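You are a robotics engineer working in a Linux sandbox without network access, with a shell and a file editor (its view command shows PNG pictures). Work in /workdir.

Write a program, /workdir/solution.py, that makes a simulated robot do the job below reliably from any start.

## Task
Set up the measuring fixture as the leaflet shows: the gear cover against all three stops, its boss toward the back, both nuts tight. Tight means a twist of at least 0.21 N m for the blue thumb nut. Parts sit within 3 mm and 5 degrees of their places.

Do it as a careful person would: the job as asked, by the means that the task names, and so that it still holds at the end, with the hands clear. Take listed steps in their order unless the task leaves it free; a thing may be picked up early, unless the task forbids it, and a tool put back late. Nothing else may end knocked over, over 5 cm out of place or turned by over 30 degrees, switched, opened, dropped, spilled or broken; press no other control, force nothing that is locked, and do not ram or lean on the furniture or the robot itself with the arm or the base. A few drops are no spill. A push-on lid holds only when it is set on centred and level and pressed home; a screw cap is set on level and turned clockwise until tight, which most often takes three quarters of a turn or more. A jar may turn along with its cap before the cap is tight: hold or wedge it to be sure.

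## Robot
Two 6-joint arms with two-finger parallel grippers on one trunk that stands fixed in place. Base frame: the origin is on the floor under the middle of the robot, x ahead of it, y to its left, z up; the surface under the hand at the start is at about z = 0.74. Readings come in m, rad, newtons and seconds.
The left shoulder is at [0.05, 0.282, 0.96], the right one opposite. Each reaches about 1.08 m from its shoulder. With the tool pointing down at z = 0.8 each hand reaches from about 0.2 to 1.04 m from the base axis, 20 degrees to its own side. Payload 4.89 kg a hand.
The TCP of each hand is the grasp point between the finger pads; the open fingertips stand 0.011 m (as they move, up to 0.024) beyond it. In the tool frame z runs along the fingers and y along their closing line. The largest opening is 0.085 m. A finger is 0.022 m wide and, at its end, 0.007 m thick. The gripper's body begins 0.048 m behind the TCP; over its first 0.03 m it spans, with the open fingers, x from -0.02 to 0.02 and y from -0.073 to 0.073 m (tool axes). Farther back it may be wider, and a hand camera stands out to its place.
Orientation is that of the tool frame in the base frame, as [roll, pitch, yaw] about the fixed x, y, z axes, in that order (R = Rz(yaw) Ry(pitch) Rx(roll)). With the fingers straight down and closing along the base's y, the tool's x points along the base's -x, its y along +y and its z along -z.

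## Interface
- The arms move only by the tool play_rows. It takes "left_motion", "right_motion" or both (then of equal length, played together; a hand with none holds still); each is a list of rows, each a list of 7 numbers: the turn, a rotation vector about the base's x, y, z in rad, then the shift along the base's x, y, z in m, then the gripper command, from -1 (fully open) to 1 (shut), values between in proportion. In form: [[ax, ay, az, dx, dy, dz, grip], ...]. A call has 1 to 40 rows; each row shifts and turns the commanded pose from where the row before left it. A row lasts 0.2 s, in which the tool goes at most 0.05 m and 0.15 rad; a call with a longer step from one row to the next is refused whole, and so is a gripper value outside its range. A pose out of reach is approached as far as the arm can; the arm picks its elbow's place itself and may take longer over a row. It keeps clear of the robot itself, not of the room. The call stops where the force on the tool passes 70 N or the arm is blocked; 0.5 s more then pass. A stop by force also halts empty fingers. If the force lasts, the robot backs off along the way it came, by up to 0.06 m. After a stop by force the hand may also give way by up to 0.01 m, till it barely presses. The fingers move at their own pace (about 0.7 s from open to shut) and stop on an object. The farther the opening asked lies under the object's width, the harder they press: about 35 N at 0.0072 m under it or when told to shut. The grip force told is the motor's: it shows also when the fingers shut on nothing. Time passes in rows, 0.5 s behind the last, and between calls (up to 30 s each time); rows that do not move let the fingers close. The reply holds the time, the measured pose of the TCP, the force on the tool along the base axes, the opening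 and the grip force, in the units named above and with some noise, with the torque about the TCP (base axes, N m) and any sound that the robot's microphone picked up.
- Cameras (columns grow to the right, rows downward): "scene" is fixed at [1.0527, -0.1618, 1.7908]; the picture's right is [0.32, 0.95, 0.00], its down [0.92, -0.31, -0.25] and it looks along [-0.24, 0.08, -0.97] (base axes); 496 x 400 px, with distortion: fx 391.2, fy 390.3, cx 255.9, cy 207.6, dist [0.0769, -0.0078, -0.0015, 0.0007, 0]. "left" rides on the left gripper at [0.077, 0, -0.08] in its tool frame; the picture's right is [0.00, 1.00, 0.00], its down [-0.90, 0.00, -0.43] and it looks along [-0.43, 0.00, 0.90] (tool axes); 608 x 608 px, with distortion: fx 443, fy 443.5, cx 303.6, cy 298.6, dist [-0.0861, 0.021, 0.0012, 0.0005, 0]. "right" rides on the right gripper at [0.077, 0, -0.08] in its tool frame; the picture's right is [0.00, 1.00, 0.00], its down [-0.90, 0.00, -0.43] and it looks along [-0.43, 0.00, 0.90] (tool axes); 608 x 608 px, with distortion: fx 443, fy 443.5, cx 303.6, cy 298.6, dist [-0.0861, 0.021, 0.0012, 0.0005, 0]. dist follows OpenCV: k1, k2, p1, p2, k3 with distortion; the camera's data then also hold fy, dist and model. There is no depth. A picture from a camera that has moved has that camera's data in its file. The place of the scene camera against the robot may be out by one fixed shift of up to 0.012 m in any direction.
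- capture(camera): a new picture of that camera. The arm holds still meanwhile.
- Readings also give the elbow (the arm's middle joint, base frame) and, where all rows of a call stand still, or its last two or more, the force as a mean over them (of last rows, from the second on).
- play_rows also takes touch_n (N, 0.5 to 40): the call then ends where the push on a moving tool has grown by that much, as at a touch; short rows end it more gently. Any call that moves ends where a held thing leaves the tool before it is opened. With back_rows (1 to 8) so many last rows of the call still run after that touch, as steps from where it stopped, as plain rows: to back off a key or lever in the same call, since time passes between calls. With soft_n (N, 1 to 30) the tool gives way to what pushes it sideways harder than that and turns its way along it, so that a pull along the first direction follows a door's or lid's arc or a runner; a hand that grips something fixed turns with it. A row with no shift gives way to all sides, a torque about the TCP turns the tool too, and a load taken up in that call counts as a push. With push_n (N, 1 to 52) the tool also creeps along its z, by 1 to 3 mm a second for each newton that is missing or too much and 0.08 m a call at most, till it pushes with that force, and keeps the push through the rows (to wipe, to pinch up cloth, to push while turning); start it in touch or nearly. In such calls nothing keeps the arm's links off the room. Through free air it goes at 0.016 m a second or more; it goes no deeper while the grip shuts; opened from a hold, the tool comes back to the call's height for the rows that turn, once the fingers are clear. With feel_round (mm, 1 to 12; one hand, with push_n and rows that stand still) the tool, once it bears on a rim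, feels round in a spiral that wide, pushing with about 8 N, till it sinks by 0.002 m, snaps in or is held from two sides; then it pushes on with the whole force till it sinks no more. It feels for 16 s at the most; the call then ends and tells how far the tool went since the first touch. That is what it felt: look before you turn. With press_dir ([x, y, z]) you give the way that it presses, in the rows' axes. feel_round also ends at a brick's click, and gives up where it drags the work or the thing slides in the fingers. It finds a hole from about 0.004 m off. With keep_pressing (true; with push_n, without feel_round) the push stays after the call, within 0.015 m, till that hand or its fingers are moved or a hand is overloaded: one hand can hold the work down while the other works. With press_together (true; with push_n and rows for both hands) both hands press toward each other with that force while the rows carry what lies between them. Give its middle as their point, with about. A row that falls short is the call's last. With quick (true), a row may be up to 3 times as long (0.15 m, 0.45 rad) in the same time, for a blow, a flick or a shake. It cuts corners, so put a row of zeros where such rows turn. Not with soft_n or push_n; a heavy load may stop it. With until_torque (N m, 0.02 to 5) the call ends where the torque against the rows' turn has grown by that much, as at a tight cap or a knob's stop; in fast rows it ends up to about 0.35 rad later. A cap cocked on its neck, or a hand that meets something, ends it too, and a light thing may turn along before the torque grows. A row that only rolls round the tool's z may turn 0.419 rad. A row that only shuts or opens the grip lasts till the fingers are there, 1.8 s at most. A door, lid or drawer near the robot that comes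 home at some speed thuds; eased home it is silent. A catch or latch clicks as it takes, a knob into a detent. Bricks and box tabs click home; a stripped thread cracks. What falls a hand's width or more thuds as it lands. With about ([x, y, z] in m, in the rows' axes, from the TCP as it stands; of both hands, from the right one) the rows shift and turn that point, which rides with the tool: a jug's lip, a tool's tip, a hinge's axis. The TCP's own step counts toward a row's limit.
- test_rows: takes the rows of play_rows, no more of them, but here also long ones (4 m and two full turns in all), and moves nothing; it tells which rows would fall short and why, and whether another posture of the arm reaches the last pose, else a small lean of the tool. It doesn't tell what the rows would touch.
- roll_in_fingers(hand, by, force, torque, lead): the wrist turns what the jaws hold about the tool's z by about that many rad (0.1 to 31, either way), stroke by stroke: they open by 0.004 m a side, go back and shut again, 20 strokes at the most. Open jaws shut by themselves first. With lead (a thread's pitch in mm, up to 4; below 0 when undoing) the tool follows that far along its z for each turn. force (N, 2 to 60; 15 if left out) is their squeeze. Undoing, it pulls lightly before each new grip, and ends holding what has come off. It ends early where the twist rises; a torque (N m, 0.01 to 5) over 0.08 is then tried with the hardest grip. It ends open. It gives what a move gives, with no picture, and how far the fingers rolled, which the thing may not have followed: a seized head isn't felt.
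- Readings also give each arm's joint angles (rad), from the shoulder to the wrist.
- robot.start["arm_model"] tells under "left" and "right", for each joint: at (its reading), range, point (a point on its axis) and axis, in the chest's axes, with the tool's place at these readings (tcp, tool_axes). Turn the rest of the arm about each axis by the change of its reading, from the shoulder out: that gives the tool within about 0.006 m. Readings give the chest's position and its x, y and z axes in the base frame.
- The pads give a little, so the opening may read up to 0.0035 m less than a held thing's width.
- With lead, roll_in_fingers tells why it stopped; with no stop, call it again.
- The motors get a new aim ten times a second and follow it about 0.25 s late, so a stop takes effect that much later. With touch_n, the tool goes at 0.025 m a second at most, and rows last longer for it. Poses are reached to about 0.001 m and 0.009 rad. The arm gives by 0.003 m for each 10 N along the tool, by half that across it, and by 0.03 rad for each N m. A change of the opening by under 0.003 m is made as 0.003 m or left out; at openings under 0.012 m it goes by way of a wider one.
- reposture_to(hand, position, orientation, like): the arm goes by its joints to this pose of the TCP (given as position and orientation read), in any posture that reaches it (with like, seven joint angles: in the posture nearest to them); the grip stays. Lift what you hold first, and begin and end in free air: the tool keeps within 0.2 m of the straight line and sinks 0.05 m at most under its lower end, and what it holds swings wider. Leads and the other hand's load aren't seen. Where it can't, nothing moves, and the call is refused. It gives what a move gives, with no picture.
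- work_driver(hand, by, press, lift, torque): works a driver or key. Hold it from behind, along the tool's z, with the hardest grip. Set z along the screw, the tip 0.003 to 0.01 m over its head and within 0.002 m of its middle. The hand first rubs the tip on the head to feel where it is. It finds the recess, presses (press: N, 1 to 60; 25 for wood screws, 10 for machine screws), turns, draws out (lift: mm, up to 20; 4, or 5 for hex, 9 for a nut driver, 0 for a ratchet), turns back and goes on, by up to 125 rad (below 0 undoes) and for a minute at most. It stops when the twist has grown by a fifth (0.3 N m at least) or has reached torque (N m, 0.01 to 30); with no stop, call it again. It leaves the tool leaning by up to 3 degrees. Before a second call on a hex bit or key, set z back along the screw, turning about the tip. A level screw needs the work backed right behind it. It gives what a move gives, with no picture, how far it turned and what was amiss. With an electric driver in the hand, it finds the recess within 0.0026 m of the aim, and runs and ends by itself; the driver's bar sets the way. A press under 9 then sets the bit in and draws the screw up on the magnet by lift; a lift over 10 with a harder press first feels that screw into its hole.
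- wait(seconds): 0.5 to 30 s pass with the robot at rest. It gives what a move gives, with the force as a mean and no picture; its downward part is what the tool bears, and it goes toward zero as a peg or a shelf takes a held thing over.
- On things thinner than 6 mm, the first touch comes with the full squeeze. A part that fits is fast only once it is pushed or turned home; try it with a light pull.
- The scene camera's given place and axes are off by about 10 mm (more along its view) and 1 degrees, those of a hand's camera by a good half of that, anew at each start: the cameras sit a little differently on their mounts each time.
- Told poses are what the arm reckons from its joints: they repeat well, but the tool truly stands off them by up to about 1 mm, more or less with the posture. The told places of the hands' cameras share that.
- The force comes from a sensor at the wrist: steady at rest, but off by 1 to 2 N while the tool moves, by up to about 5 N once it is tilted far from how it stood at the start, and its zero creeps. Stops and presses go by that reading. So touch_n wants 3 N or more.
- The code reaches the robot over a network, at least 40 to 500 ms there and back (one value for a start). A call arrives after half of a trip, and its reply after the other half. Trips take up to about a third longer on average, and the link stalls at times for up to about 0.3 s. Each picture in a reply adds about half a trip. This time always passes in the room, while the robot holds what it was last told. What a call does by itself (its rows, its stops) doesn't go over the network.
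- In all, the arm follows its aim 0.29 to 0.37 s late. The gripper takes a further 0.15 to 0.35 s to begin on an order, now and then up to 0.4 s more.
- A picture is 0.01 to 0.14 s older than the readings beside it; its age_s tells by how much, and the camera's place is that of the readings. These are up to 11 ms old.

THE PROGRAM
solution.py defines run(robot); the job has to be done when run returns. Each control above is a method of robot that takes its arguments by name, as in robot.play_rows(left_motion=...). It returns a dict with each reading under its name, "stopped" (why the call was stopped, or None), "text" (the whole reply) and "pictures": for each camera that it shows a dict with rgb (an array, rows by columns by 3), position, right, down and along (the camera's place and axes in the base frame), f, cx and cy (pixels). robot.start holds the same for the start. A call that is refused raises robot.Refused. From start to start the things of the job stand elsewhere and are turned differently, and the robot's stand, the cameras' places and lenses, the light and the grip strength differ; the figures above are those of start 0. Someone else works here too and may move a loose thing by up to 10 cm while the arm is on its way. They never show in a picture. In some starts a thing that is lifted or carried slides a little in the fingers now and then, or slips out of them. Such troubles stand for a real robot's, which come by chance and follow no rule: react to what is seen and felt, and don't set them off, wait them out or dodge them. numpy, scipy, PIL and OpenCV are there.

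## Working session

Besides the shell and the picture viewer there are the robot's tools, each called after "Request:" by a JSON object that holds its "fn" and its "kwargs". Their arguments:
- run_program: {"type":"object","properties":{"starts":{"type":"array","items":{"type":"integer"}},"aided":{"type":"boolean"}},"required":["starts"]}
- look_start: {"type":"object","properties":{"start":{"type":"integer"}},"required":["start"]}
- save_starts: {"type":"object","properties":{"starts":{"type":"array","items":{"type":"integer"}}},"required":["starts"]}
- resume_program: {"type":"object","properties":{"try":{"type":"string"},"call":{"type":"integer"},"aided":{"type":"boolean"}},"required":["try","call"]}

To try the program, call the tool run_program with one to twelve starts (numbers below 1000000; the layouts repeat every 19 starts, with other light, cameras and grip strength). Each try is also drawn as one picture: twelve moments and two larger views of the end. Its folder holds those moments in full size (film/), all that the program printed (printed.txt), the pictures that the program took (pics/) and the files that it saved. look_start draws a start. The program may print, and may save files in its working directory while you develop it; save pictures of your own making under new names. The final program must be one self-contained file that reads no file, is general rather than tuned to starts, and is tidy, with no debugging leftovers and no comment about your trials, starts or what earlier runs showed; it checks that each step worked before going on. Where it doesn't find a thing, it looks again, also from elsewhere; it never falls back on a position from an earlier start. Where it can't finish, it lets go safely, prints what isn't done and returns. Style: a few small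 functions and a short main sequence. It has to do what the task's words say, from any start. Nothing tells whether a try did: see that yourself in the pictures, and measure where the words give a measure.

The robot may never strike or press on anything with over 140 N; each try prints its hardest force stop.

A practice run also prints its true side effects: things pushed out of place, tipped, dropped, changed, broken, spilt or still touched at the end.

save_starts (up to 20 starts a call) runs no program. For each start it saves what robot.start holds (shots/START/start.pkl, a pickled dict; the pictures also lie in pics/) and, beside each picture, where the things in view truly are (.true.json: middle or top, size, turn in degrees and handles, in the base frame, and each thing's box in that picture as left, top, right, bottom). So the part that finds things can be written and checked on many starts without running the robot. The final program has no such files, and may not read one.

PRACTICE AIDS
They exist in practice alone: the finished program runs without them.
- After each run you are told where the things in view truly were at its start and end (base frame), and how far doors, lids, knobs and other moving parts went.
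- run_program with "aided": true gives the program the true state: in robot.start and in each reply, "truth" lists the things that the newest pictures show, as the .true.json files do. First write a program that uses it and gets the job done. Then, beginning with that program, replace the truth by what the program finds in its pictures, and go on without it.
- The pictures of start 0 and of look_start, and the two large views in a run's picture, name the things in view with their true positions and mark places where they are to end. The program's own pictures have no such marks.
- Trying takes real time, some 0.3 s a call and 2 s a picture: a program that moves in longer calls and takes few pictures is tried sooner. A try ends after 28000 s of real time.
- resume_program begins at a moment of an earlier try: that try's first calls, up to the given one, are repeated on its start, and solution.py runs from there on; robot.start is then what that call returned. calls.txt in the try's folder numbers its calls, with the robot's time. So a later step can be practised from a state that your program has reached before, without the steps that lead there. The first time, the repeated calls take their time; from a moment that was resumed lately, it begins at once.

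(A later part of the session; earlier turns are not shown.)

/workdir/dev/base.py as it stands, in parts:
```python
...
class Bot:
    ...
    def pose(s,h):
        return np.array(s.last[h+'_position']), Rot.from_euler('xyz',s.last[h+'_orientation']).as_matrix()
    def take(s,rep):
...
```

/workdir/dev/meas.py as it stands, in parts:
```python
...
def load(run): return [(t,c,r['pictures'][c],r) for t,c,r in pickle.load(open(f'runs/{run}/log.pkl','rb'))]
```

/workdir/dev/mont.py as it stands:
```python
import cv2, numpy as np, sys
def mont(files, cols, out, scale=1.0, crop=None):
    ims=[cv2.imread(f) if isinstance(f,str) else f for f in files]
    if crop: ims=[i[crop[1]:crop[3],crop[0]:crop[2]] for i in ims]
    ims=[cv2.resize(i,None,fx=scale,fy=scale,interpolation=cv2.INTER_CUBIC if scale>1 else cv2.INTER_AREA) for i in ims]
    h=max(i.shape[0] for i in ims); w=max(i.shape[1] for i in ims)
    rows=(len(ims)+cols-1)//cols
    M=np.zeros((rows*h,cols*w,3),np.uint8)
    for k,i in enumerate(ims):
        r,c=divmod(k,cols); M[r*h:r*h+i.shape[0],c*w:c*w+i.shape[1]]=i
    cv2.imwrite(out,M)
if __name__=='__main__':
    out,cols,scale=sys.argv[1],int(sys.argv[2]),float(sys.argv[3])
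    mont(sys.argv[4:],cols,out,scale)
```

View /workdir/dev/a.png

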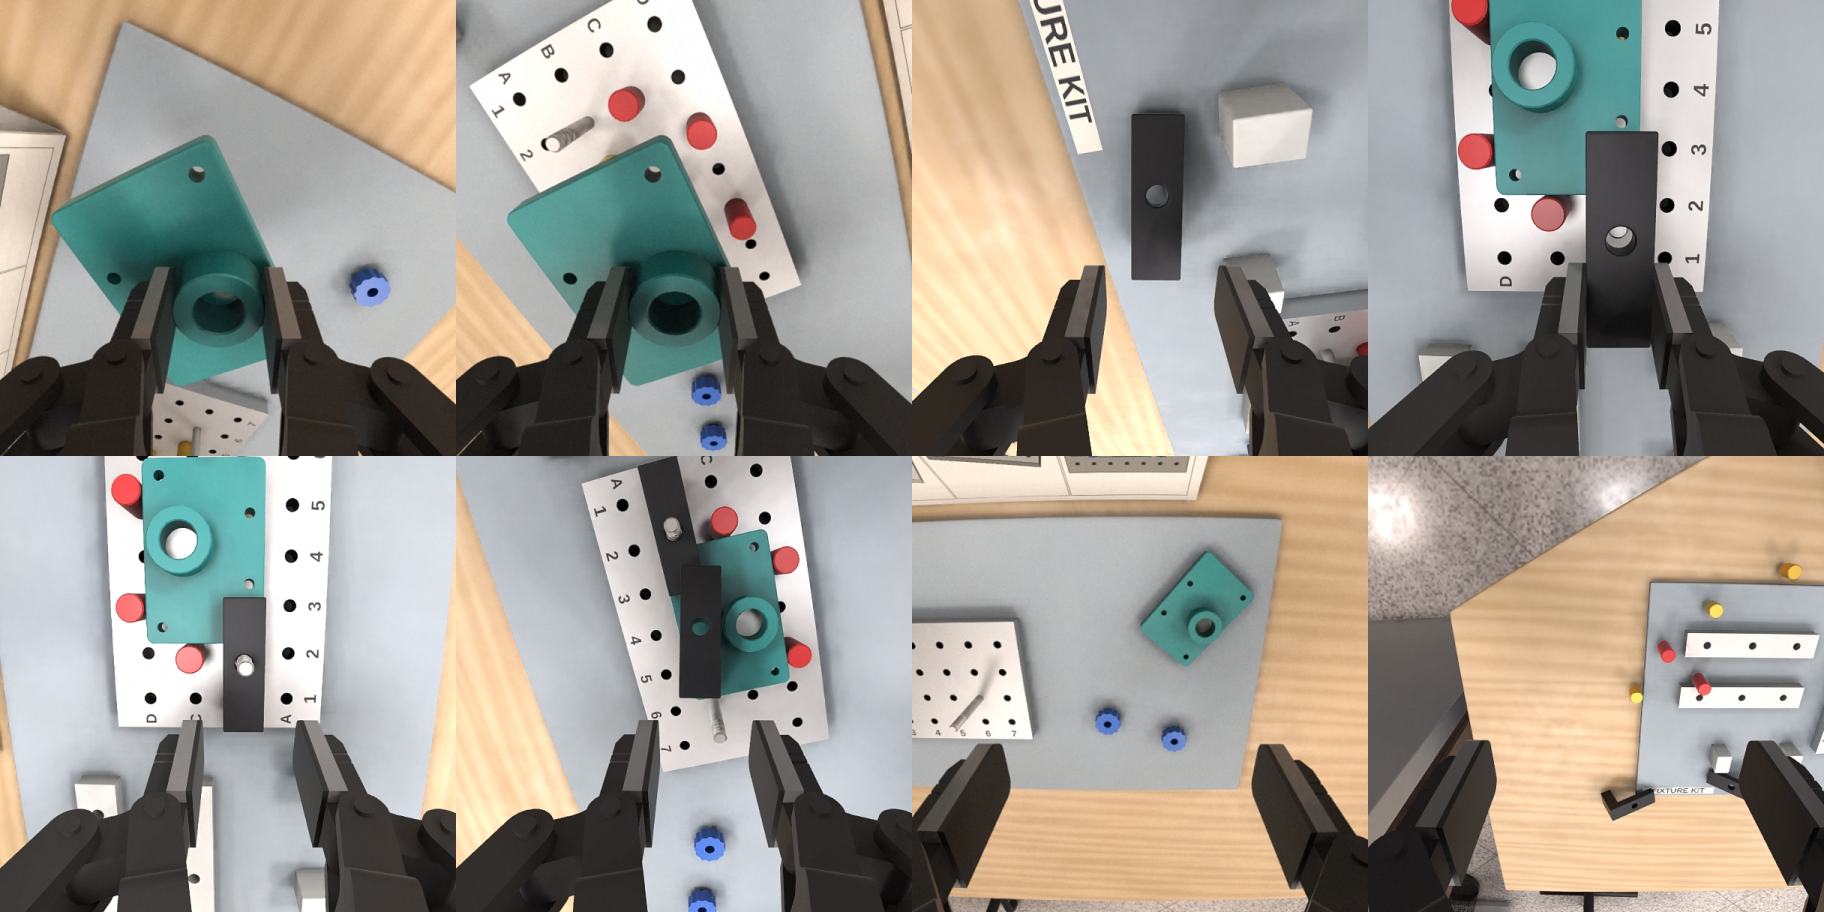

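```bash
cd /workdir; tail -32 runs/006_start0/printed.txt | cut -c1-260; sed -n '/^def run/,$p' runs/006_start0/solution.py; python3 dev/mont.py dev/a.png 2 0.75 runs/006_start0/pics/171_right.png runs/006_start0/pics/179_right.png
```

```text
grip 0.04 0.0403 0.2 187.2 [-0.1, 0.2, 0.2] [0.7998, -0.3, 0.9492]
right move [ 0.8781 -0.1983  0.88  ] err [-0.5  0.1 -0.4] [ 0.002 -0.002  0.005] t 190.0 F [0.4, -0.8, 0.7] [0.09, 0.06, 0.03] {}
right move [ 0.9064 -0.2078  0.8311] err [-0.5 -0.2  0.8] [ 0.004 -0.002  0.002] t 191.1 F [0.3, -0.7, 0.7] [0.07, 0.05, 0.02] {}
right move [ 0.9081 -0.1983  0.7923] err [-0.5 -0.2  0.5] [ 0.002 -0.004  0.   ] t 193.0 F [0.2, -0.3, 0.5] [0.03, 0.04, 0.03] {}
grip 0 0.0221 34.7 194.4 [1.3, -0.2, 0.4] [0.9076, -0.1986, 0.7929]
right move [ 0.8881 -0.1983  0.8923] err [-1.   0.1  0.5] [ 0.002 -0.002  0.002] t 195.9 F [0.5, -0.5, -2.3] [0.09, 0.08, 0.02] {}
right move [ 0.85 -0.15  0.9 ] err [-0.4  0.3  0.5] [-0.002 -0.     0.008] t 198.7 F [0.1, 0.0, -2.1] [-0.01, 0.02, 0.0] {}
right move [ 0.8    -0.0759  0.8825] err [-0.2 -0.7  0.6] [-0.002  0.002  0.008] t 201.6 F [0.8, -0.8, -1.4] [0.08, 0.11, 0.04] {}
right move [ 0.8    -0.0759  0.8485] err [-0.2 -0.5  0.2] [-0.003  0.002 -0.001] t 202.8 F [0.3, -0.7, -1.5] [0.03, 0.06, 0.02] {}
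stopped stopped in row 10 (right hand): the force on the tool changed by as much as was asked; the commanded pose now lies on the row's line, as far along as the tool got
right move [ 0.8    -0.0759  0.8095] err [ 0.1 -0.5  3.4] [-0.003  0.002 -0.001] t 205.9 F [0.2, -0.4, -1.7] [0.02, 0.03, 0.02] {}
grip 0.034 0.0337 0.0 207.2 [0.5, -0.3, 0.3] [0.8001, -0.0763, 0.813]
right move [ 0.8001 -0.0764  0.8829] err [-0.1  0.1  0. ] [0. 0. 0.] t 208.8 F [0.5, -0.5, -0.2] [0.08, 0.07, -0.01] {}
right move [ 0.85 -0.15  0.9 ] err [-1.1  0.   0.3] [-0.002  0.002  0.005] t 211.9 F [-0.3, 0.0, -0.2] [-0.03, -0.02, 0.01] {}
grip 0.04 0.0409 0.0 213.2 [-0.4, 0.1, -0.3] [0.849, -0.15, 0.9003]
right move [ 0.9169 -0.3729  0.88  ] err [-0.5 -0.1  0.1] [ 0.006 -0.003  0.002] t 216.0 F [-0.6, 0.6, 0.1] [-0.11, -0.04, 0.02] {}
right move [ 0.9457 -0.3657  0.8264] err [-0.5 -0.1  0.7] [ 0.003 -0.001  0.004] t 217.1 F [-0.4, 1.0, 0.1] [-0.14, -0.06, 0.03] {}
right move [ 0.9469 -0.3729  0.787 ] err [ 0.2 -0.1  0.2] [ 0.004 -0.003  0.004] t 219.0 F [-0.4, 1.0, -0.1] [-0.16, -0.02, 0.04] {}
grip 0 0.0221 34.9 220.4 [-0.8, 0.6, 0.8] [0.947, -0.3731, 0.7872]
right move [ 0.9269 -0.3729  0.887 ] err [-0.6 -0.1  0.1] [ 0.003 -0.001  0.004] t 221.9 F [-0.5, 0.2, -2.6] [-0.06, -0.06, 0.01] {}
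right move [ 0.85 -0.15  0.9 ] err [-0.1 -0.1  0. ] [0.001 0.002 0.004] t 224.7 F [-0.2, -0.1, -2.2] [0.01, -0.04, 0.01] {}
right move [0.8    0.0949 0.8827] err [  8.4 -44.4   3. ] [ 0.025 -0.031 -0.282] t 227.4 F [-0.2, 0.3, -2.0] [-0.04, -0.02, 0.0] {'right hand out of reach, approached as far as the arm can': 'row 10 (row 10: joint 3 at its end (1 is at the shoulder); short by 
right move [0.8    0.0949 0.8487] err [  8.4 -44.6   3.9] [ 0.026 -0.029 -0.284] t 228.6 F [-0.3, 0.5, -1.9] [-0.04, -0.05, 0.02] {}
stopped stopped in row 4 (right hand): the force on the tool changed by as much as was asked; the commanded pose now lies on the row's line, as far along as the tool got
right move [0.8    0.0949 0.8097] err [  8.5 -45.1  33.9] [ 0.024 -0.029 -0.284] t 230.2 F [-0.4, 0.4, -1.6] [-0.06, -0.01, 0.03] {}
right move [0.8085 0.0498 0.8436] err [-2.3 -9.8 -0.2] [ 0.003 -0.005  0.05 ] t 239.9 F [1.7, 0.6, 5.2] [-0.02, -0.07, 0.01] {'the right tool went since the first touch': [-0.0024, -0.0099, 0.0]}
stopped stopped in row 3 (right hand): the force on the tool changed by as much as was asked; the commanded pose now lies on the row's line, as far along as the tool got
right move [0.8062 0.04   0.8134] err [-0.1 -0.2 30.1] [ 0.004  0.001 -0.   ] t 241.1 F [0.2, 0.8, 0.6] [-0.07, -0.1, 0.02] {}
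grip 0.034 0.0337 0.1 242.5 [-0.1, 0.8, -0.5] [0.8054, 0.0391, 0.8433]
right move [0.8061 0.0398 0.9135] err [-1.5 -0.7 -0.1] [-0.005  0.008  0.001] t 244.0 F [-0.4, 0.6, -0.9] [-0.12, -0.04, 0.0] {}
right move [ 0.85 -0.15  0.9 ] err [-0.4  0.5  0.3] [-0.002 -0.003 -0.001] t 246.9 F [-0.3, 0.2, 0.2] [-0.06, -0.02, 0.01] {}
right move [ 0.75 -0.35  0.95] err [-0.3  1.   0.5] [-0.004 -0.003  0.002] t 249.5 F [-0.1, 0.1, -0.2] [-0.02, -0.01, 0.01] {}
def run(robot):
    b=Bot(robot)
    def sync(h): b.cmd[h]=b.pose(h)
    h='right'
    R=rz(1.57)@ry(0)@DOWN; R=ry(0.3)@rz(0)@DOWN; R=rz(1.57)@DOWN; H=0.03
    g=np.array([0.655,-0.048,0.748+0.012+H-0.006+0.017])
    b.setgrip(h,0.03)
    b.move(h,[g[0]+0.03,g[1],0.9],R); b.move(h,g+[0,0,.03],R); b.move(h,g,R,step=0.01)
    b.setgrip(h,0); b.by(h,[0,0,0.1],step=0.03)
    t=hole('D5')+[0,0,H+0.011]
    b.move(h,[t[0],t[1],0.9],R); b.move(h,t+[0,0,0.016],R,step=0.03)
    b.move(h,t+[0,0,-0.003],R,step=0.002,touch_n=6)
    if b.pose(h)[0][2]>t[2]+0.004: b.by(h,[0,0,0],push_n=10,feel_round=4)
    b.setgrip(h,0.026); b.by(h,[0,0,0.1]); b.move(h,[0.8,-0.3,0.95],DOWN); sync(h)
    print('COVER'); h='left'
    c=np.array([.710,.295,.748])+rz(np.radians(-40))@[.004,.012,0]
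    R=rz(np.radians(-65))@DOWN
    b.setgrip(h,0.05)
    b.move(h,[0.80,0.3,1.05],DOWN); b.move(h,c+[0,0,.1],R); b.move(h,c+[0,0,.015+.023],R,step=0.02); b.setgrip(h,0); b.by(h,[0,0,.1],step=.03); b.snap(h,'cover')
    Rp=rz(np.radians(130))@R; t=np.array([.785-.017,.01,.764+.018+.038])
    b.move(h,t+[.003,.002,.07],Rp); b.snap(h,'cover'); b.move(h,t+[.003,.002,.02],Rp,step=.02); b.snap(h,'cover')
    b.move(h,t+[.003,.002,-.003],Rp,step=.003,touch_n=4)
    for k in range(4): b.by(h,[-.0015,0,0])
    b.by(h,[.001,0,0])
    for k in range(4): b.by(h,[0,-.0012,0])
    b.by(h,[0,0.001,0])
    b.setgrip(h,0.045); b.by(h,[0,0,.08],step=.02); b.snap(h,'cover'); b.move(h,[0.82,0.3,0.95],DOWN); sync(h)
    print('CLAMP'); h='right'
    for c,yaw,tilt,n,side in [((.9068,-.2058,.7559),-100,28.1,'B2',90),((.945,-.362,.752),100,21,'B6',-90)]:
        O=rz(np.radians(yaw))@ry(np.radians(tilt))
        G=ry(np.radians(-tilt/2))@DOWN if n=='B2' else ry(np.radians(-tilt/2))@DOWN
        if n=='B6': G=G@rz(np.pi)
        if n=='B2': G=G@rz(np.pi)
        m=np.array([-.02,0,.013])-G[:,2]*.016
        b.setgrip(h,0.04)
        g=c+O@m; R=O@G
        b.move(h,[g[0]-.03,g[1],.88],R); b.move(h,g-R[:,2]*.04,R); b.snap(h,'clamp'); b.move(h,g,R,step=.01); b.setgrip(h,0); b.by(h,[-.02,0,.1],step=.03)
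        O=rz(np.radians(side)); t=hole(n)+O@(m+[-.002,0,.02]); Rp=O@G
        b.move(h,[.85,-.15,.9],DOWN)
        b.move(h,t+[0,0,.07],Rp); b.move(h,t+[0,0,.036],Rp,step=.02); b.snap(h,'clamp')
        b.move(h,t+[0,0,-.003],Rp,step=.004,touch_n=5)
        if b.pose(h)[0][2]>t[2]+0.01:
            b.by(h,[0,0,0],push_n=8,feel_round=4,press_dir=[0,0,-1]); b.by(h,[0,0,-.03],step=.004,touch_n=5)
        b.setgrip(h,0.034); b.by(h,[0,0,.07],step=.02); b.snap(h,'clamp'); sync(h); b.move(h,[.85,-.15,.9],DOWN)
    b.move(h,[0.75,-0.35,0.95],DOWN)
    b.save()
```

View /workdir/dev/a.png

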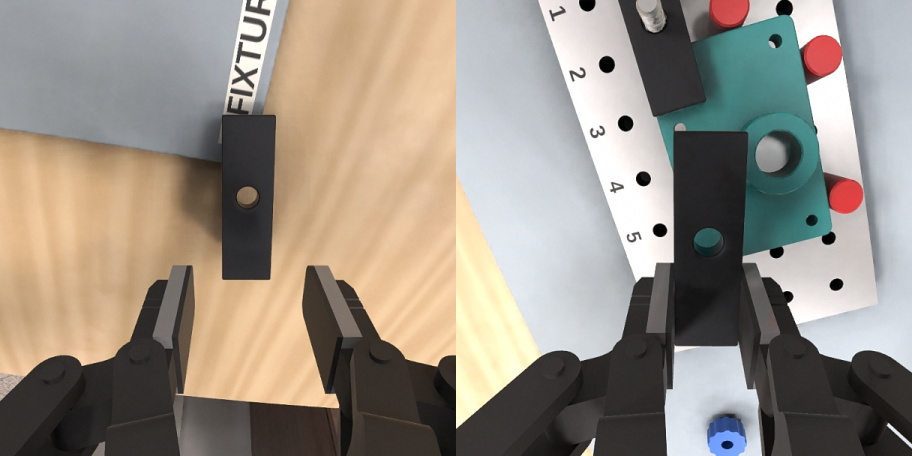

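```bash
mkdir -p /workdir/dev/src; cd /workdir/dev/src; cat > p1_base.py <<'E'
"""Set up the measuring fixture: rests, stops, gear cover, strap clamps, thumb nuts.

Lengths are in millimetres and angles in radians. A frame is a 4 x 4 matrix.
"""
from collections import namedtuple
from dataclasses import dataclass, field

import cv2
import numpy as np
from numpy.linalg import inv, norm
from scipy.optimize import least_squares
from scipy.spatial.transform import Rotation

RESTS, STOPS, STUDS = ("B3", "B5", "C4"), ("C2", "D3", "D5"), ("B2", "B6")
TABLE_Z = 740.0
PLATE_Z = TABLE_Z + 24


class Mishap(Exception):
    """A step went otherwise than planned; it may be tried again."""


# ---------------------------------------------------------------- frames and solids

X, Y, Z = np.eye(3)
Solid = namedtuple("Solid", "frame half round")


def frame(place=(0, 0, 0), turn=(0, 0, 0)):
    result = np.eye(4)
    result[:3, :3], result[:3, 3] = Rotation.from_rotvec(turn).as_matrix(), place
    return result


def turned(axis, angle):
    return frame(turn=np.multiply(axis, angle))


def shifted(frames, by):
    result = np.array(frames, float)
    result[..., :3, 3] += by
    return result


def apply(frames, points):
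    return points @ frames[..., :3, :3].swapaxes(-1, -2) + frames[..., None, :3, 3]


def turn_between(a, b):
    return Rotation.from_matrix(b[:3, :3] @ a[:3, :3].T).as_rotvec()


def unit(vectors):
    return vectors / (norm(vectors, axis=-1, keepdims=True) + 1e-9)


def circle(count):
    return np.arange(count) * 2 * np.pi / count


def box(low, high):
    return Solid(frame(np.add(low, high) / 2), np.subtract(high, low) / 2, False)


def drum(radius, bottom, top, x=0, y=0):
    return box((x - radius, y - radius, bottom), (x + radius, y + radius, top))._replace(round=True)


def placed(where, solids):
    return [solid._replace(frame=where @ solid.frame) for solid in solids]


def corners(solid):
    """Points whose convex hull is the solid; drums have bevelled rims."""
    if not solid.round:
        signs = np.array([(i, j, k) for i in (-1, 1) for j in (-1, 1) for k in (-1, 1)])
        return apply(solid.frame, signs * solid.half)
    radius, _, half = solid.half
    rims = [(radius - 0.8, half), (radius, half - 0.8), (radius, 0.8 - half), (radius - 0.8, -half)]
    points = [(r * np.cos(a), r * np.sin(a), z) for r, z in rims for a in circle(32)]
    return apply(solid.frame, np.array(points))


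def distance(points, solids):
    """Distance from each point to the nearest solid, negative inside."""
    flat = points.reshape(-1, 3).astype(np.float32)
    nearest = np.full(len(flat), 1e3, np.float32)
    for solid in solids:
        x, y, z = np.abs((flat - solid.frame[:3, 3]) @ solid.frame[:3, :3]).T
        dz = z - solid.half[2]
        dx = (np.hypot(x, y) if solid.round else x) - solid.half[0]
        dy = dz - 1e3 if solid.round else y - solid.half[1]
        outside = np.sqrt(sum(np.maximum(d, 0) ** 2 for d in (dx, dy, dz)))
        nearest = np.minimum(nearest, outside + np.minimum(np.maximum(dx, np.maximum(dy, dz)), 0))
    return nearest.reshape(points.shape[:-1])


def hidden(eye, points, solids):
    """Which points have the bounding box of a solid between them and the eye."""
    if not solids:
        return np.zeros(len(points), bool)
    local = apply(inv([solid.frame for solid in solids]), np.vstack([eye, points]))
    half = np.array([solid.half for solid in solids])[:, None]
    start, run = local[:, :1], local[:, 1:] - local[:, :1] + 1e-9
    near, far = (-half - start) / run, (half - start) / run
    enter, leave = np.minimum(near, far).max(2), np.maximum(near, far).min(2)
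    return ((enter < leave) & (leave > 0) & ((1 - enter) * norm(run, axis=2) > 2.5)).any(0)


# ---------------------------------------------------------------- the kit, in the plate's frame

def hole(name):
    return np.array([45.0 - 30 * "ABCD".index(name[0]), 30.0 * (int(name[1]) - 4), 0])


HOLES = np.array([hole(r + c) for r in "ABCD" for c in "1234567" if r + c not in STUDS])
BOARD_Z = -16
KIT = [
    box((-900, -900, -100), (900, 900, TABLE_Z - PLATE_Z)),
    box((-160, -360, -24), (160, 360, BOARD_Z)),
    box((-68, -110, BOARD_Z), (68, 110, 0)),
    *[drum(4, 0, 60, *hole(name)[:2]) for name in STUDS],
    *[box((x - 14, -315, BOARD_Z), (x + 14, -155, -2)) for x in (-90, -20)],
    *[box((61, y - 10, BOARD_Z), (89, y + 10, 14)) for y in (-148, -248)],
]
LEAFLET_HALF = np.array([96.5, 210, 265])
E
cat > p2_view.py <<'E'


# ---------------------------------------------------------------- cameras

CAMERA_MOUNT = frame((77, 0, -80), -np.arcsin(0.43) * Y) @ turned(Z, np.pi / 2)


class View:
    """One picture with its lens and the place of its camera."""

    def __init__(self, picture, hand=None):
        axes = np.array([picture["right"], picture["down"], picture["along"]]).T
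        self.told = frame(np.multiply(picture["position"], 1000), Rotation.from_matrix(axes).as_rotvec())
        self.camera = self.told @ hand.mount if hand else self.told
        self.hand, self.opening = hand, hand.opening() if hand else None
        self.focus = np.array([picture["f"], picture["fy"]])
        self.centre = np.array([picture["cx"], picture["cy"]])
        self.dist = np.array(picture["dist"], float)
        self.rgb = np.asarray(picture["rgb"], np.float32)
        self.grey = self.rgb.mean(2)
        self.holes = np.zeros((0, 3)), np.zeros((0, 2))

    @property
    def eye(self):
        return self.camera[:3, 3]

    def project(self, points, camera=None):
        camera = self.camera if camera is None else camera
        local = (points - camera[:3, 3]) @ camera[:3, :3]
        u, v = np.moveaxis(np.clip(local[..., :2] / np.maximum(local[..., 2:], 1), -1.5, 1.5), -1, 0)
        k1, k2, p1, p2 = self.dist[:4]
        r = u * u + v * v
        radial = 1 + k1 * r + k2 * r * r + 2 * (p1 * v + p2 * u)
        return np.stack([u * radial + p2 * r, v * radial + p1 * r], -1) * self.focus + self.centre

    def ray(self, pixel):
        flat = np.reshape((pixel - self.centre) / self.focus, (1, 1, 2))
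        return unit(self.camera[:3, :3] @ np.append(cv2.undistortPoints(flat, np.eye(3), self.dist), 1))

    def ground(self, pixel, z):
        ray = self.ray(pixel)
        return self.eye + ray * (z - self.eye[2]) / ray[2]

    def inside(self, pixels, margin=2):
        return ((pixels > margin) & (pixels < np.subtract(self.grey.shape[::-1], margin + 1))).all(-1)


def sample(image, pixels):
    """Image values at a two-dimensional array of pixel places."""
    return cv2.remap(image, pixels.astype(np.float32), None, cv2.INTER_LINEAR, borderMode=cv2.BORDER_REPLICATE)


def grid(xs, ys):
    return np.stack(np.meshgrid(xs, ys, [0.0], indexing="ij"), -1)[:, :, 0]


# ---------------------------------------------------------------- the plate and the leaflet

def find_plate(view, guess, reach, swing):
    """Match the plate's pattern of holes within reach and swing of a guess; None if it isn't there."""
    def detail(image):
        return cv2.GaussianBlur(image, None, 1.0) - cv2.GaussianBlur(image, None, 4.0)

    near = grid(np.arange(-100, 101, 2), np.arange(-140, 141, 2))
    wide = grid(np.arange(-100 - reach, 101 + reach, 2), np.arange(-140 - reach, 141 + reach, 2))
    seen = detail(np.log(sample(view.grey, view.project(apply(guess, wide))) + 60))
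    best = (0.3, None)
    for angle in np.arange(-swing, swing + 0.01, 0.025):
        points = near @ turned(Z, angle)[:3, :3]
        on_plate = (np.abs(points[..., :2]) < (68, 110)).all(-1)
        in_hole = norm(points[:, :, None] - HOLES, axis=-1).min(-1) < 4.2
        pattern = detail((0.3 * on_plate - 1.0 * in_hole).astype(np.float32))
        _, score, _, (j, i) = cv2.minMaxLoc(cv2.matchTemplate(seen, pattern, cv2.TM_CCOEFF_NORMED))
        if score > best[0]:
            best = (score, guess @ frame((2 * i - reach, 2 * j - reach, 0), angle * Z))
    return best[1]


def find_holes(view, plate):
    """The empty holes that show in a close view: their places on the plate, and their pixels."""
    patch = grid(np.arange(-7, 7.1, 0.5), np.arange(-7, 7.1, 0.5)).reshape(-1, 3)
    radius = norm(patch, axis=1)
    middles = HOLES.copy()
    for _ in range(3):
        pixels = view.project(apply(plate, middles[:, None] + patch))
        grey = sample(view.grey, pixels)
        rim = grey[:, (radius > 5.5) & (radius < 6.5)]
        bright = np.median(rim, axis=1, keepdims=True) + 1
        dark = np.clip((0.85 - grey / bright) / 0.4, 0, 1) * (radius < 6)
        middles += dark @ patch / (dark.sum(1, keepdims=True) + 1e-6)
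    good = ((np.abs(dark.sum(1) / 4 / (np.pi * 16) - 1.05) < 0.25) & (rim.min(1) > 0.7 * bright[:, 0])
            & view.inside(pixels).all(1) & (norm(middles - HOLES, axis=1) < 5))
    return HOLES[good], view.project(apply(plate, middles[good]))


def hole_errors(view, plate, camera):
    places, pixels = view.holes
    return (view.project(apply(plate, places), camera) - pixels).ravel()


def calibrate(views, plate, hands):
    """Fit the plate's frame and the mount of each hand's camera to the holes seen. Returns the plate."""
    def unpack(x):
        mounts = {hand: frame(8 * m[:3], 0.015 * m[3:]) for hand, m in zip(hands, x[4:].reshape(-1, 6))}
        return plate @ frame(15 * x[:3], 0.03 * x[3] * Z), mounts

    def errors(x):
        fitted, mounts = unpack(x)
        return np.concatenate([x] + [hole_errors(v, fitted, v.told @ mounts[v.hand]) for v in views])

    plate, mounts = unpack(least_squares(errors, np.zeros(4 + 6 * len(hands)), loss="soft_l1").x)
    for hand in hands:
        hand.mount = mounts[hand]
    for view in views:
        view.camera = view.told @ view.hand.mount
    return plate


def find_leaflet(view, plate):
    """The frame of the tent-shaped leaflet behind the plate, by the bright rim of its near page."""
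    depth, width, height = LEAFLET_HALF
    share = np.linspace(0.03, 0.97, 20)[:, None]
    slope = np.array([-depth, 0, height])
    foot, left, right = depth * X + width * Y * (2 * share - 1), depth * X + width * Y, depth * X - width * Y
    rim = np.vstack([foot, foot + slope, left + share * slope, right + share * slope])
    inward = np.repeat([unit(slope), -unit(slope), -Y, Y], len(share), axis=0) * 4
    white = view.rgb.min(2)

    def contrast(frames):
        inner, outer = (sample(white, view.project(apply(frames, rim + s * inward))) for s in (1, -1))
        return np.clip(inner - outer, -30, 30).mean(1)

    best = plate @ frame((-270, 0, TABLE_Z - PLATE_Z))
    for reach, step, swing in (((80, 220), 5, np.arange(-0.2, 0.21, 0.025)), ((6, 6), 1.5, (-0.012, 0, 0.012))):
        offsets = grid(*[np.arange(-r, r + 1, step) for r in reach]).reshape(-1, 3)
        frames = [shifted(np.tile(best @ turned(Z, a), (len(offsets), 1, 1)), offsets) for a in swing]
        best = np.concatenate(frames)[np.concatenate([contrast(f) for f in frames]).argmax()]
    return best


def leaflet_solids(where, margin=8):
    depth, width, height = LEAFLET_HALF
    half = np.array([2, width, np.hypot(depth, height) / 2]) + margin
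    return [Solid(where @ frame((s * depth / 2, 0, height / 2), -s * np.arctan2(depth, height) * Y), half, False)
            for s in (1, -1)]
E
cd /workdir; cat > dev/lib.py <<'E'
import glob, pickle, json, sys, time
import numpy as np
np.set_printoptions(precision=2, suppress=True, linewidth=200)
sys.path.insert(0,'/workdir/dev')
from mont import mont
SRC=''.join(open(f).read() for f in sorted(glob.glob('/workdir/dev/src/p*.py')))
open('/workdir/dev/main.py','w').write(SRC)
from main import *
def start(i): return pickle.load(open(f'/workdir/shots/{i}/start.pkl','rb'))
def truth(i): return json.load(open(f'/workdir/shots/{i}/pics/000_scene.true.json'))['things']
PLATES={0:(785,10),1:(885,110),2:(835,-90),3:(785,60),4:(785,10),5:(785,-40),6:(785,10),7:(785,10),8:(785,-90),9:(785,60),10:(785,110),11:(785,110),12:(885,110),13:(785,10),14:(785,10),15:(785,10),16:(785,10),17:(885,60),18:(785,10)}
def yawof(F): return np.degrees(np.arctan2(F[1,0],F[0,0]))
E
cat > dev/t_scene.py <<'E'
from lib import *
for i in range(19):
    v=View(start(i)['pictures']['scene']); t=time.time()
    P=find_plate(v,frame((800,0,PLATE_Z)),300,0.5); t1=time.time()
    L=find_leaflet(v,P); T=[x for x in truth(i) if 'leaflet' in x['name']][0]
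    e=P[:2,3]-PLATES[i]
    print(i,'plate err',e,round(yawof(P),1),'leaflet err rel',L[:2,3]-e-np.array(T['centre'][:2])*1000,round(yawof(L),1),round(t1-t,2),round(time.time()-t1,2))
E
cd dev; python3 t_scene.py
```

```text
0 plate err [ 21. -24.] 0.0 leaflet err rel [-55.    3.5] -0.7 0.63 0.46
1 plate err [-1.  2.] 1.4 leaflet err rel [-26.42  -5.25] 0.7 0.56 0.44
2 plate err [ 1. 20.] -1.4 leaflet err rel [-19.92  10.75] -1.4 0.55 0.46
3 plate err [  3. -12.] 0.0 leaflet err rel [-48.5   1.5] -5.7 0.56 0.48
4 plate err [-15.  -2.] -1.4 leaflet err rel [0.08 5.25] -2.1 0.61 0.49
5 plate err [ 15. -22.] 0.0 leaflet err rel [ 1.5 -5. ] 0.7 0.62 0.49
6 plate err [-25. -14.] 0.0 leaflet err rel [-12.  -3.] -0.7 0.63 0.48
7 plate err [-13. -12.] -1.4 leaflet err rel [-24.92   6.75] -1.4 0.64 0.49
8 plate err [-13.  20.] 0.0 leaflet err rel [-6.  1.] 0.0 0.58 0.47
9 plate err [15. 12.] 1.4 leaflet err rel [-2.92 -4.75] 0.7 0.6 0.47
10 plate err [ 5. 14.] -1.4 leaflet err rel [-19.92   3.25] -0.7 0.6 0.5
11 plate err [ 19. -14.] -1.4 leaflet err rel [-23.42   0.25] 0.0 0.63 0.52
12 plate err [5. 8.] -1.4 leaflet err rel [0.08 2.75] -0.7 0.64 0.51
13 plate err [-9. 10.] 0.0 leaflet err rel [-3.5 -0. ] -0.7 0.6 0.47
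14 plate err [  5. -12.] 0.0 leaflet err rel [-3.5  5. ] 0.0 0.6 0.48
15 plate err [-19.  14.] -1.4 leaflet err rel [-26.42   6.75] -0.7 0.6 0.48
16 plate err [ 5. -4.] 1.4 leaflet err rel [-24.92  -3.75] 0.7 0.61 0.48
17 plate err [27. 32.] 0.0 leaflet err rel [ 0. -0.] 0.7 0.58 0.48
18 plate err [ -1. -30.] 0.0 leaflet err rel [-21.5  -2. ] -0.7 0.59 0.48
```

```bash
cd /workdir/dev; cat > t_scene2.py <<'E'
from lib import *
ims=[]
for i in (0,3,7,11,12,6):
    v=View(start(i)['pictures']['scene'])
    P=find_plate(v,frame((800,0,PLATE_Z)),300,0.5)
    L=find_leaflet(v,P); T=[x for x in truth(i) if 'leaflet' in x['name']][0]
    e=P[:2,3]-PLATES[i]
    G=frame((*(np.array(T['centre'][:2])*1000+e),740))
    d,w,h=LEAFLET_HALF; q=np.array([[d,-w,0],[d,w,0],[0,w,h],[0,-w,h]])
    im=cv2.resize(v.rgb[...,::-1].astype(np.uint8),None,fx=2,fy=2,interpolation=cv2.INTER_CUBIC)
    for F,c in((G,(0,200,0)),(L,(0,0,255))):
        cv2.polylines(im,[((v.project(apply(F,q))+.5)*2).astype(np.int32)],True,c,1)
    c=(v.project(apply(G,q)).mean(0)*2).astype(int); x=np.clip(c[0]-280,0,992-560); y=np.clip(c[1]-200,0,400)
    ims.append(im[y:y+400,x:x+560])
mont(ims,3,'a.png')
E
python3 t_scene2.py
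```

```text
(no output)
```

View /workdir/dev/a.png

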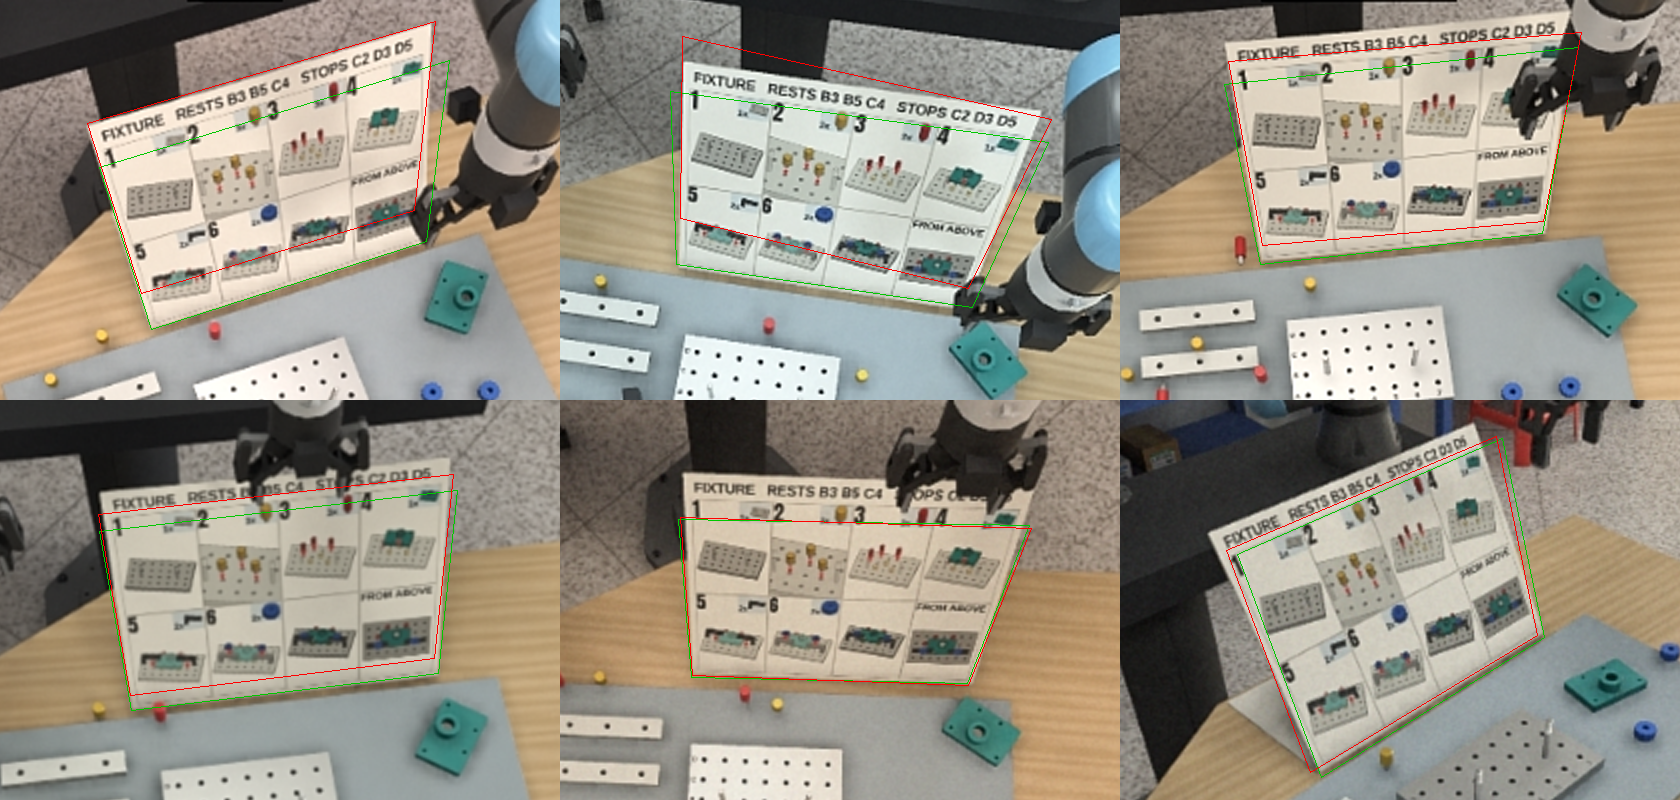

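```bash
cd /workdir/dev; python3 - <<'E'
s=open('src/p2_view.py').read()
s=s.replace('''    depth, width, height = LEAFLET_HALF
    share = np.linspace(0.03, 0.97, 20)[:, None]
    slope = np.array([-depth, 0, height])
    foot, left, right = depth * X + width * Y * (2 * share - 1), depth * X + width * Y, depth * X - width * Y
    rim = np.vstack([foot, foot + slope, left + share * slope, right + share * slope])
''','''    share = np.linspace(0.03, 0.97, 20)[:, None]
    side, slope = LEAFLET_WIDTH / 2 * Y, LEAFLET_RIDGE
    foot = side * (2 * share - 1)
    rim = np.vstack([foot, foot + slope, share * slope + side, share * slope - side])
''').replace('plate @ frame((-270, 0,','plate @ frame((-180, 0,')
s=s[:s.index('def leaflet_solids')]+'''def leaflet_solids(where, margin=8):
    pages = [(foot, LEAFLET_RIDGE - foot) for foot in (0 * X, -LEAFLET_DEPTH * X)]
    return [Solid(where @ frame(foot + slope / 2, np.arctan2(slope[0], slope[2]) * Y),
                  np.array([4, LEAFLET_WIDTH, norm(slope)]) / 2 + margin, False) for foot, slope in pages]
'''
s=s.replace('"""The frame of the tent-shaped leaflet behind the plate, by the bright rim of its near page."""','"""The frame of the printed page\'s foot, by the bright rim of that page."""')
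open('src/p2_view.py','w').write(s)
s=open('src/p1_base.py').read()
s=s.replace('LEAFLET_HALF = np.array([96.5, 210, 265])','LEAFLET_WIDTH, LEAFLET_DEPTH, LEAFLET_RIDGE = 420, 193, np.array([-150.0, 0, 263])')
open('src/p1_base.py','w').write(s)
E
cat > t_scene.py <<'E'
from lib import *
import main
V=[View(start(i)['pictures']['scene']) for i in range(19)]
Ps=[find_plate(v,frame((800,0,PLATE_Z)),300,0.5) for v in V]
for rx in (-140,-145,-150,-155):
  main.LEAFLET_RIDGE[0]=rx; E=[]
  for i,(v,P) in enumerate(zip(V,Ps)):
    L=find_leaflet(v,P); T=[x for x in truth(i) if 'leaflet' in x['name']][0]
    rel=(inv(P)@L)[:2,3]-(np.array(T['centre'][:2])*1000+[96.5,0]-PLATES[i])
    E.append([*rel,yawof(inv(P)@L)])
  print(rx); print(np.round(np.array(E).T,1))
E
python3 t_scene.py
```

```text
-140
[[-11.5 -11.2  -3.    3.5  -8.2 -10.  -13.  -14.7 -16.   -9.7  -1.7  -6.6  -2.4  -6.5 -13.  -13.2  -1.8 -10.   -3. ]
 [ -1.5   0.1   4.5   1.5  -3.5  -3.    8.   -1.7  -2.5   1.6  -2.9  -6.5   0.9  -0.    1.5  -3.6  -1.6  -3.   -0.5]
 [ -0.   -0.7   0.7  -0.7  -2.2  -0.   -0.    0.7   0.7  -0.7   0.7   0.7   0.7   0.7  -0.7  -0.7  -0.7   0.7  -0.7]]
-145
[[-3.  -3.3  1.5  5.5 -4.8 -3.5 -9.5 -6.7 -7.5 -3.2  3.3 -3.1 -8.8 -3.5 -5.  -8.2  1.7 -5.  -1. ]
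 [-4.5 -0.1  4.7 -8.5  0.1 -5.   3.5 -1.5  2.5  2.9 -2.7 -4.9 -2.8  1.5  1.5 -3.5 -0.2  0.  -0.5]
 [-0.7 -0.   0.7 -0.7 -0.7 -0.7 -0.7  1.4  0.7 -0.   0.7  0.7 -0.7  1.4 -0.7 -0.7 -0.7  0.7 -1.4]]
-150
[[ -1.5   0.2  -1.5 -68.   -0.3  -1.5 -10.   -4.7  -2.5  -2.8   1.8   0.4  -5.8  -1.5  -1.5  -5.2   1.7  -4.5   2. ]
 [ -4.5  -0.1   1.6  -5.    0.2  -1.5   5.5  -1.4   2.5  -0.1  -1.3  -6.3  -2.7   1.    2.   -3.4  -0.2  -1.5  -3.5]
 [ -0.7  -0.7  -0.7  -0.   -0.7   0.7  -0.7   1.4   0.7  -0.    0.7  -0.   -0.7   0.7  -0.7  -0.7  -0.7   0.7  -1.4]]
-155
[[  0.5   0.3  -1.5  23.5  -1.8  -1.5 -10.   -1.7  -2.5  -1.3   4.8   3.4  -5.3  -1.5   0.   -4.7   3.3  -3.    4. ]
 [ -4.5   1.4   1.6  10.    1.6   0.    8.5  -3.4   2.5  -0.1  -1.2  -4.7  -2.7  -4.5   1.5  -3.4   1.3  -3.   -0.5]
 [ -0.7  -0.7   0.7  -0.   -0.7   0.7  -0.7   0.7   0.7  -0.    0.7   0.7  -0.7   0.7  -0.7  -0.7  -0.7   0.7  -0.7]]
```

```bash
cd /workdir/dev; python3 - <<'E'
s=open('src/p2_view.py').read()
s=s.replace("for s in (1, -1))\n        return np.clip(inner - outer, -30, 30).mean(1)","for s in (1, -1.5))\n        return (np.clip(inner - outer, -30, 30) + 0.3 * inner).mean(1)")
open('src/p2_view.py','w').write(s)
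s=open('src/p1_base.py').read()
s=s.replace('[-150.0, 0, 263]','[-152.0, 0, 263]')
open('src/p1_base.py','w').write(s)
E
sed -i 's/(-140,-145,-150,-155)/(-152,)/' t_scene.py; python3 t_scene.py
```

```text
-152
[[ -1.5  -1.2   0.  -16.5  -3.3   0.   -9.5  -3.1  -4.   -3.2   3.3   0.3  -5.3  -3.   -3.   -4.7   1.8  -1.5   3.5]
 [  0.    1.4   1.6   0.    0.1  -1.5   6.5  -4.4   1.    2.9  -1.2  -3.3  -0.7  -2.    2.   -1.4   2.8  -1.5  -0.5]
 [ -0.   -0.7  -0.   -0.   -0.   -0.   -0.7   0.7   0.7  -0.    0.7   0.7  -0.    0.7  -0.7  -0.   -0.    0.7  -0.7]]
```

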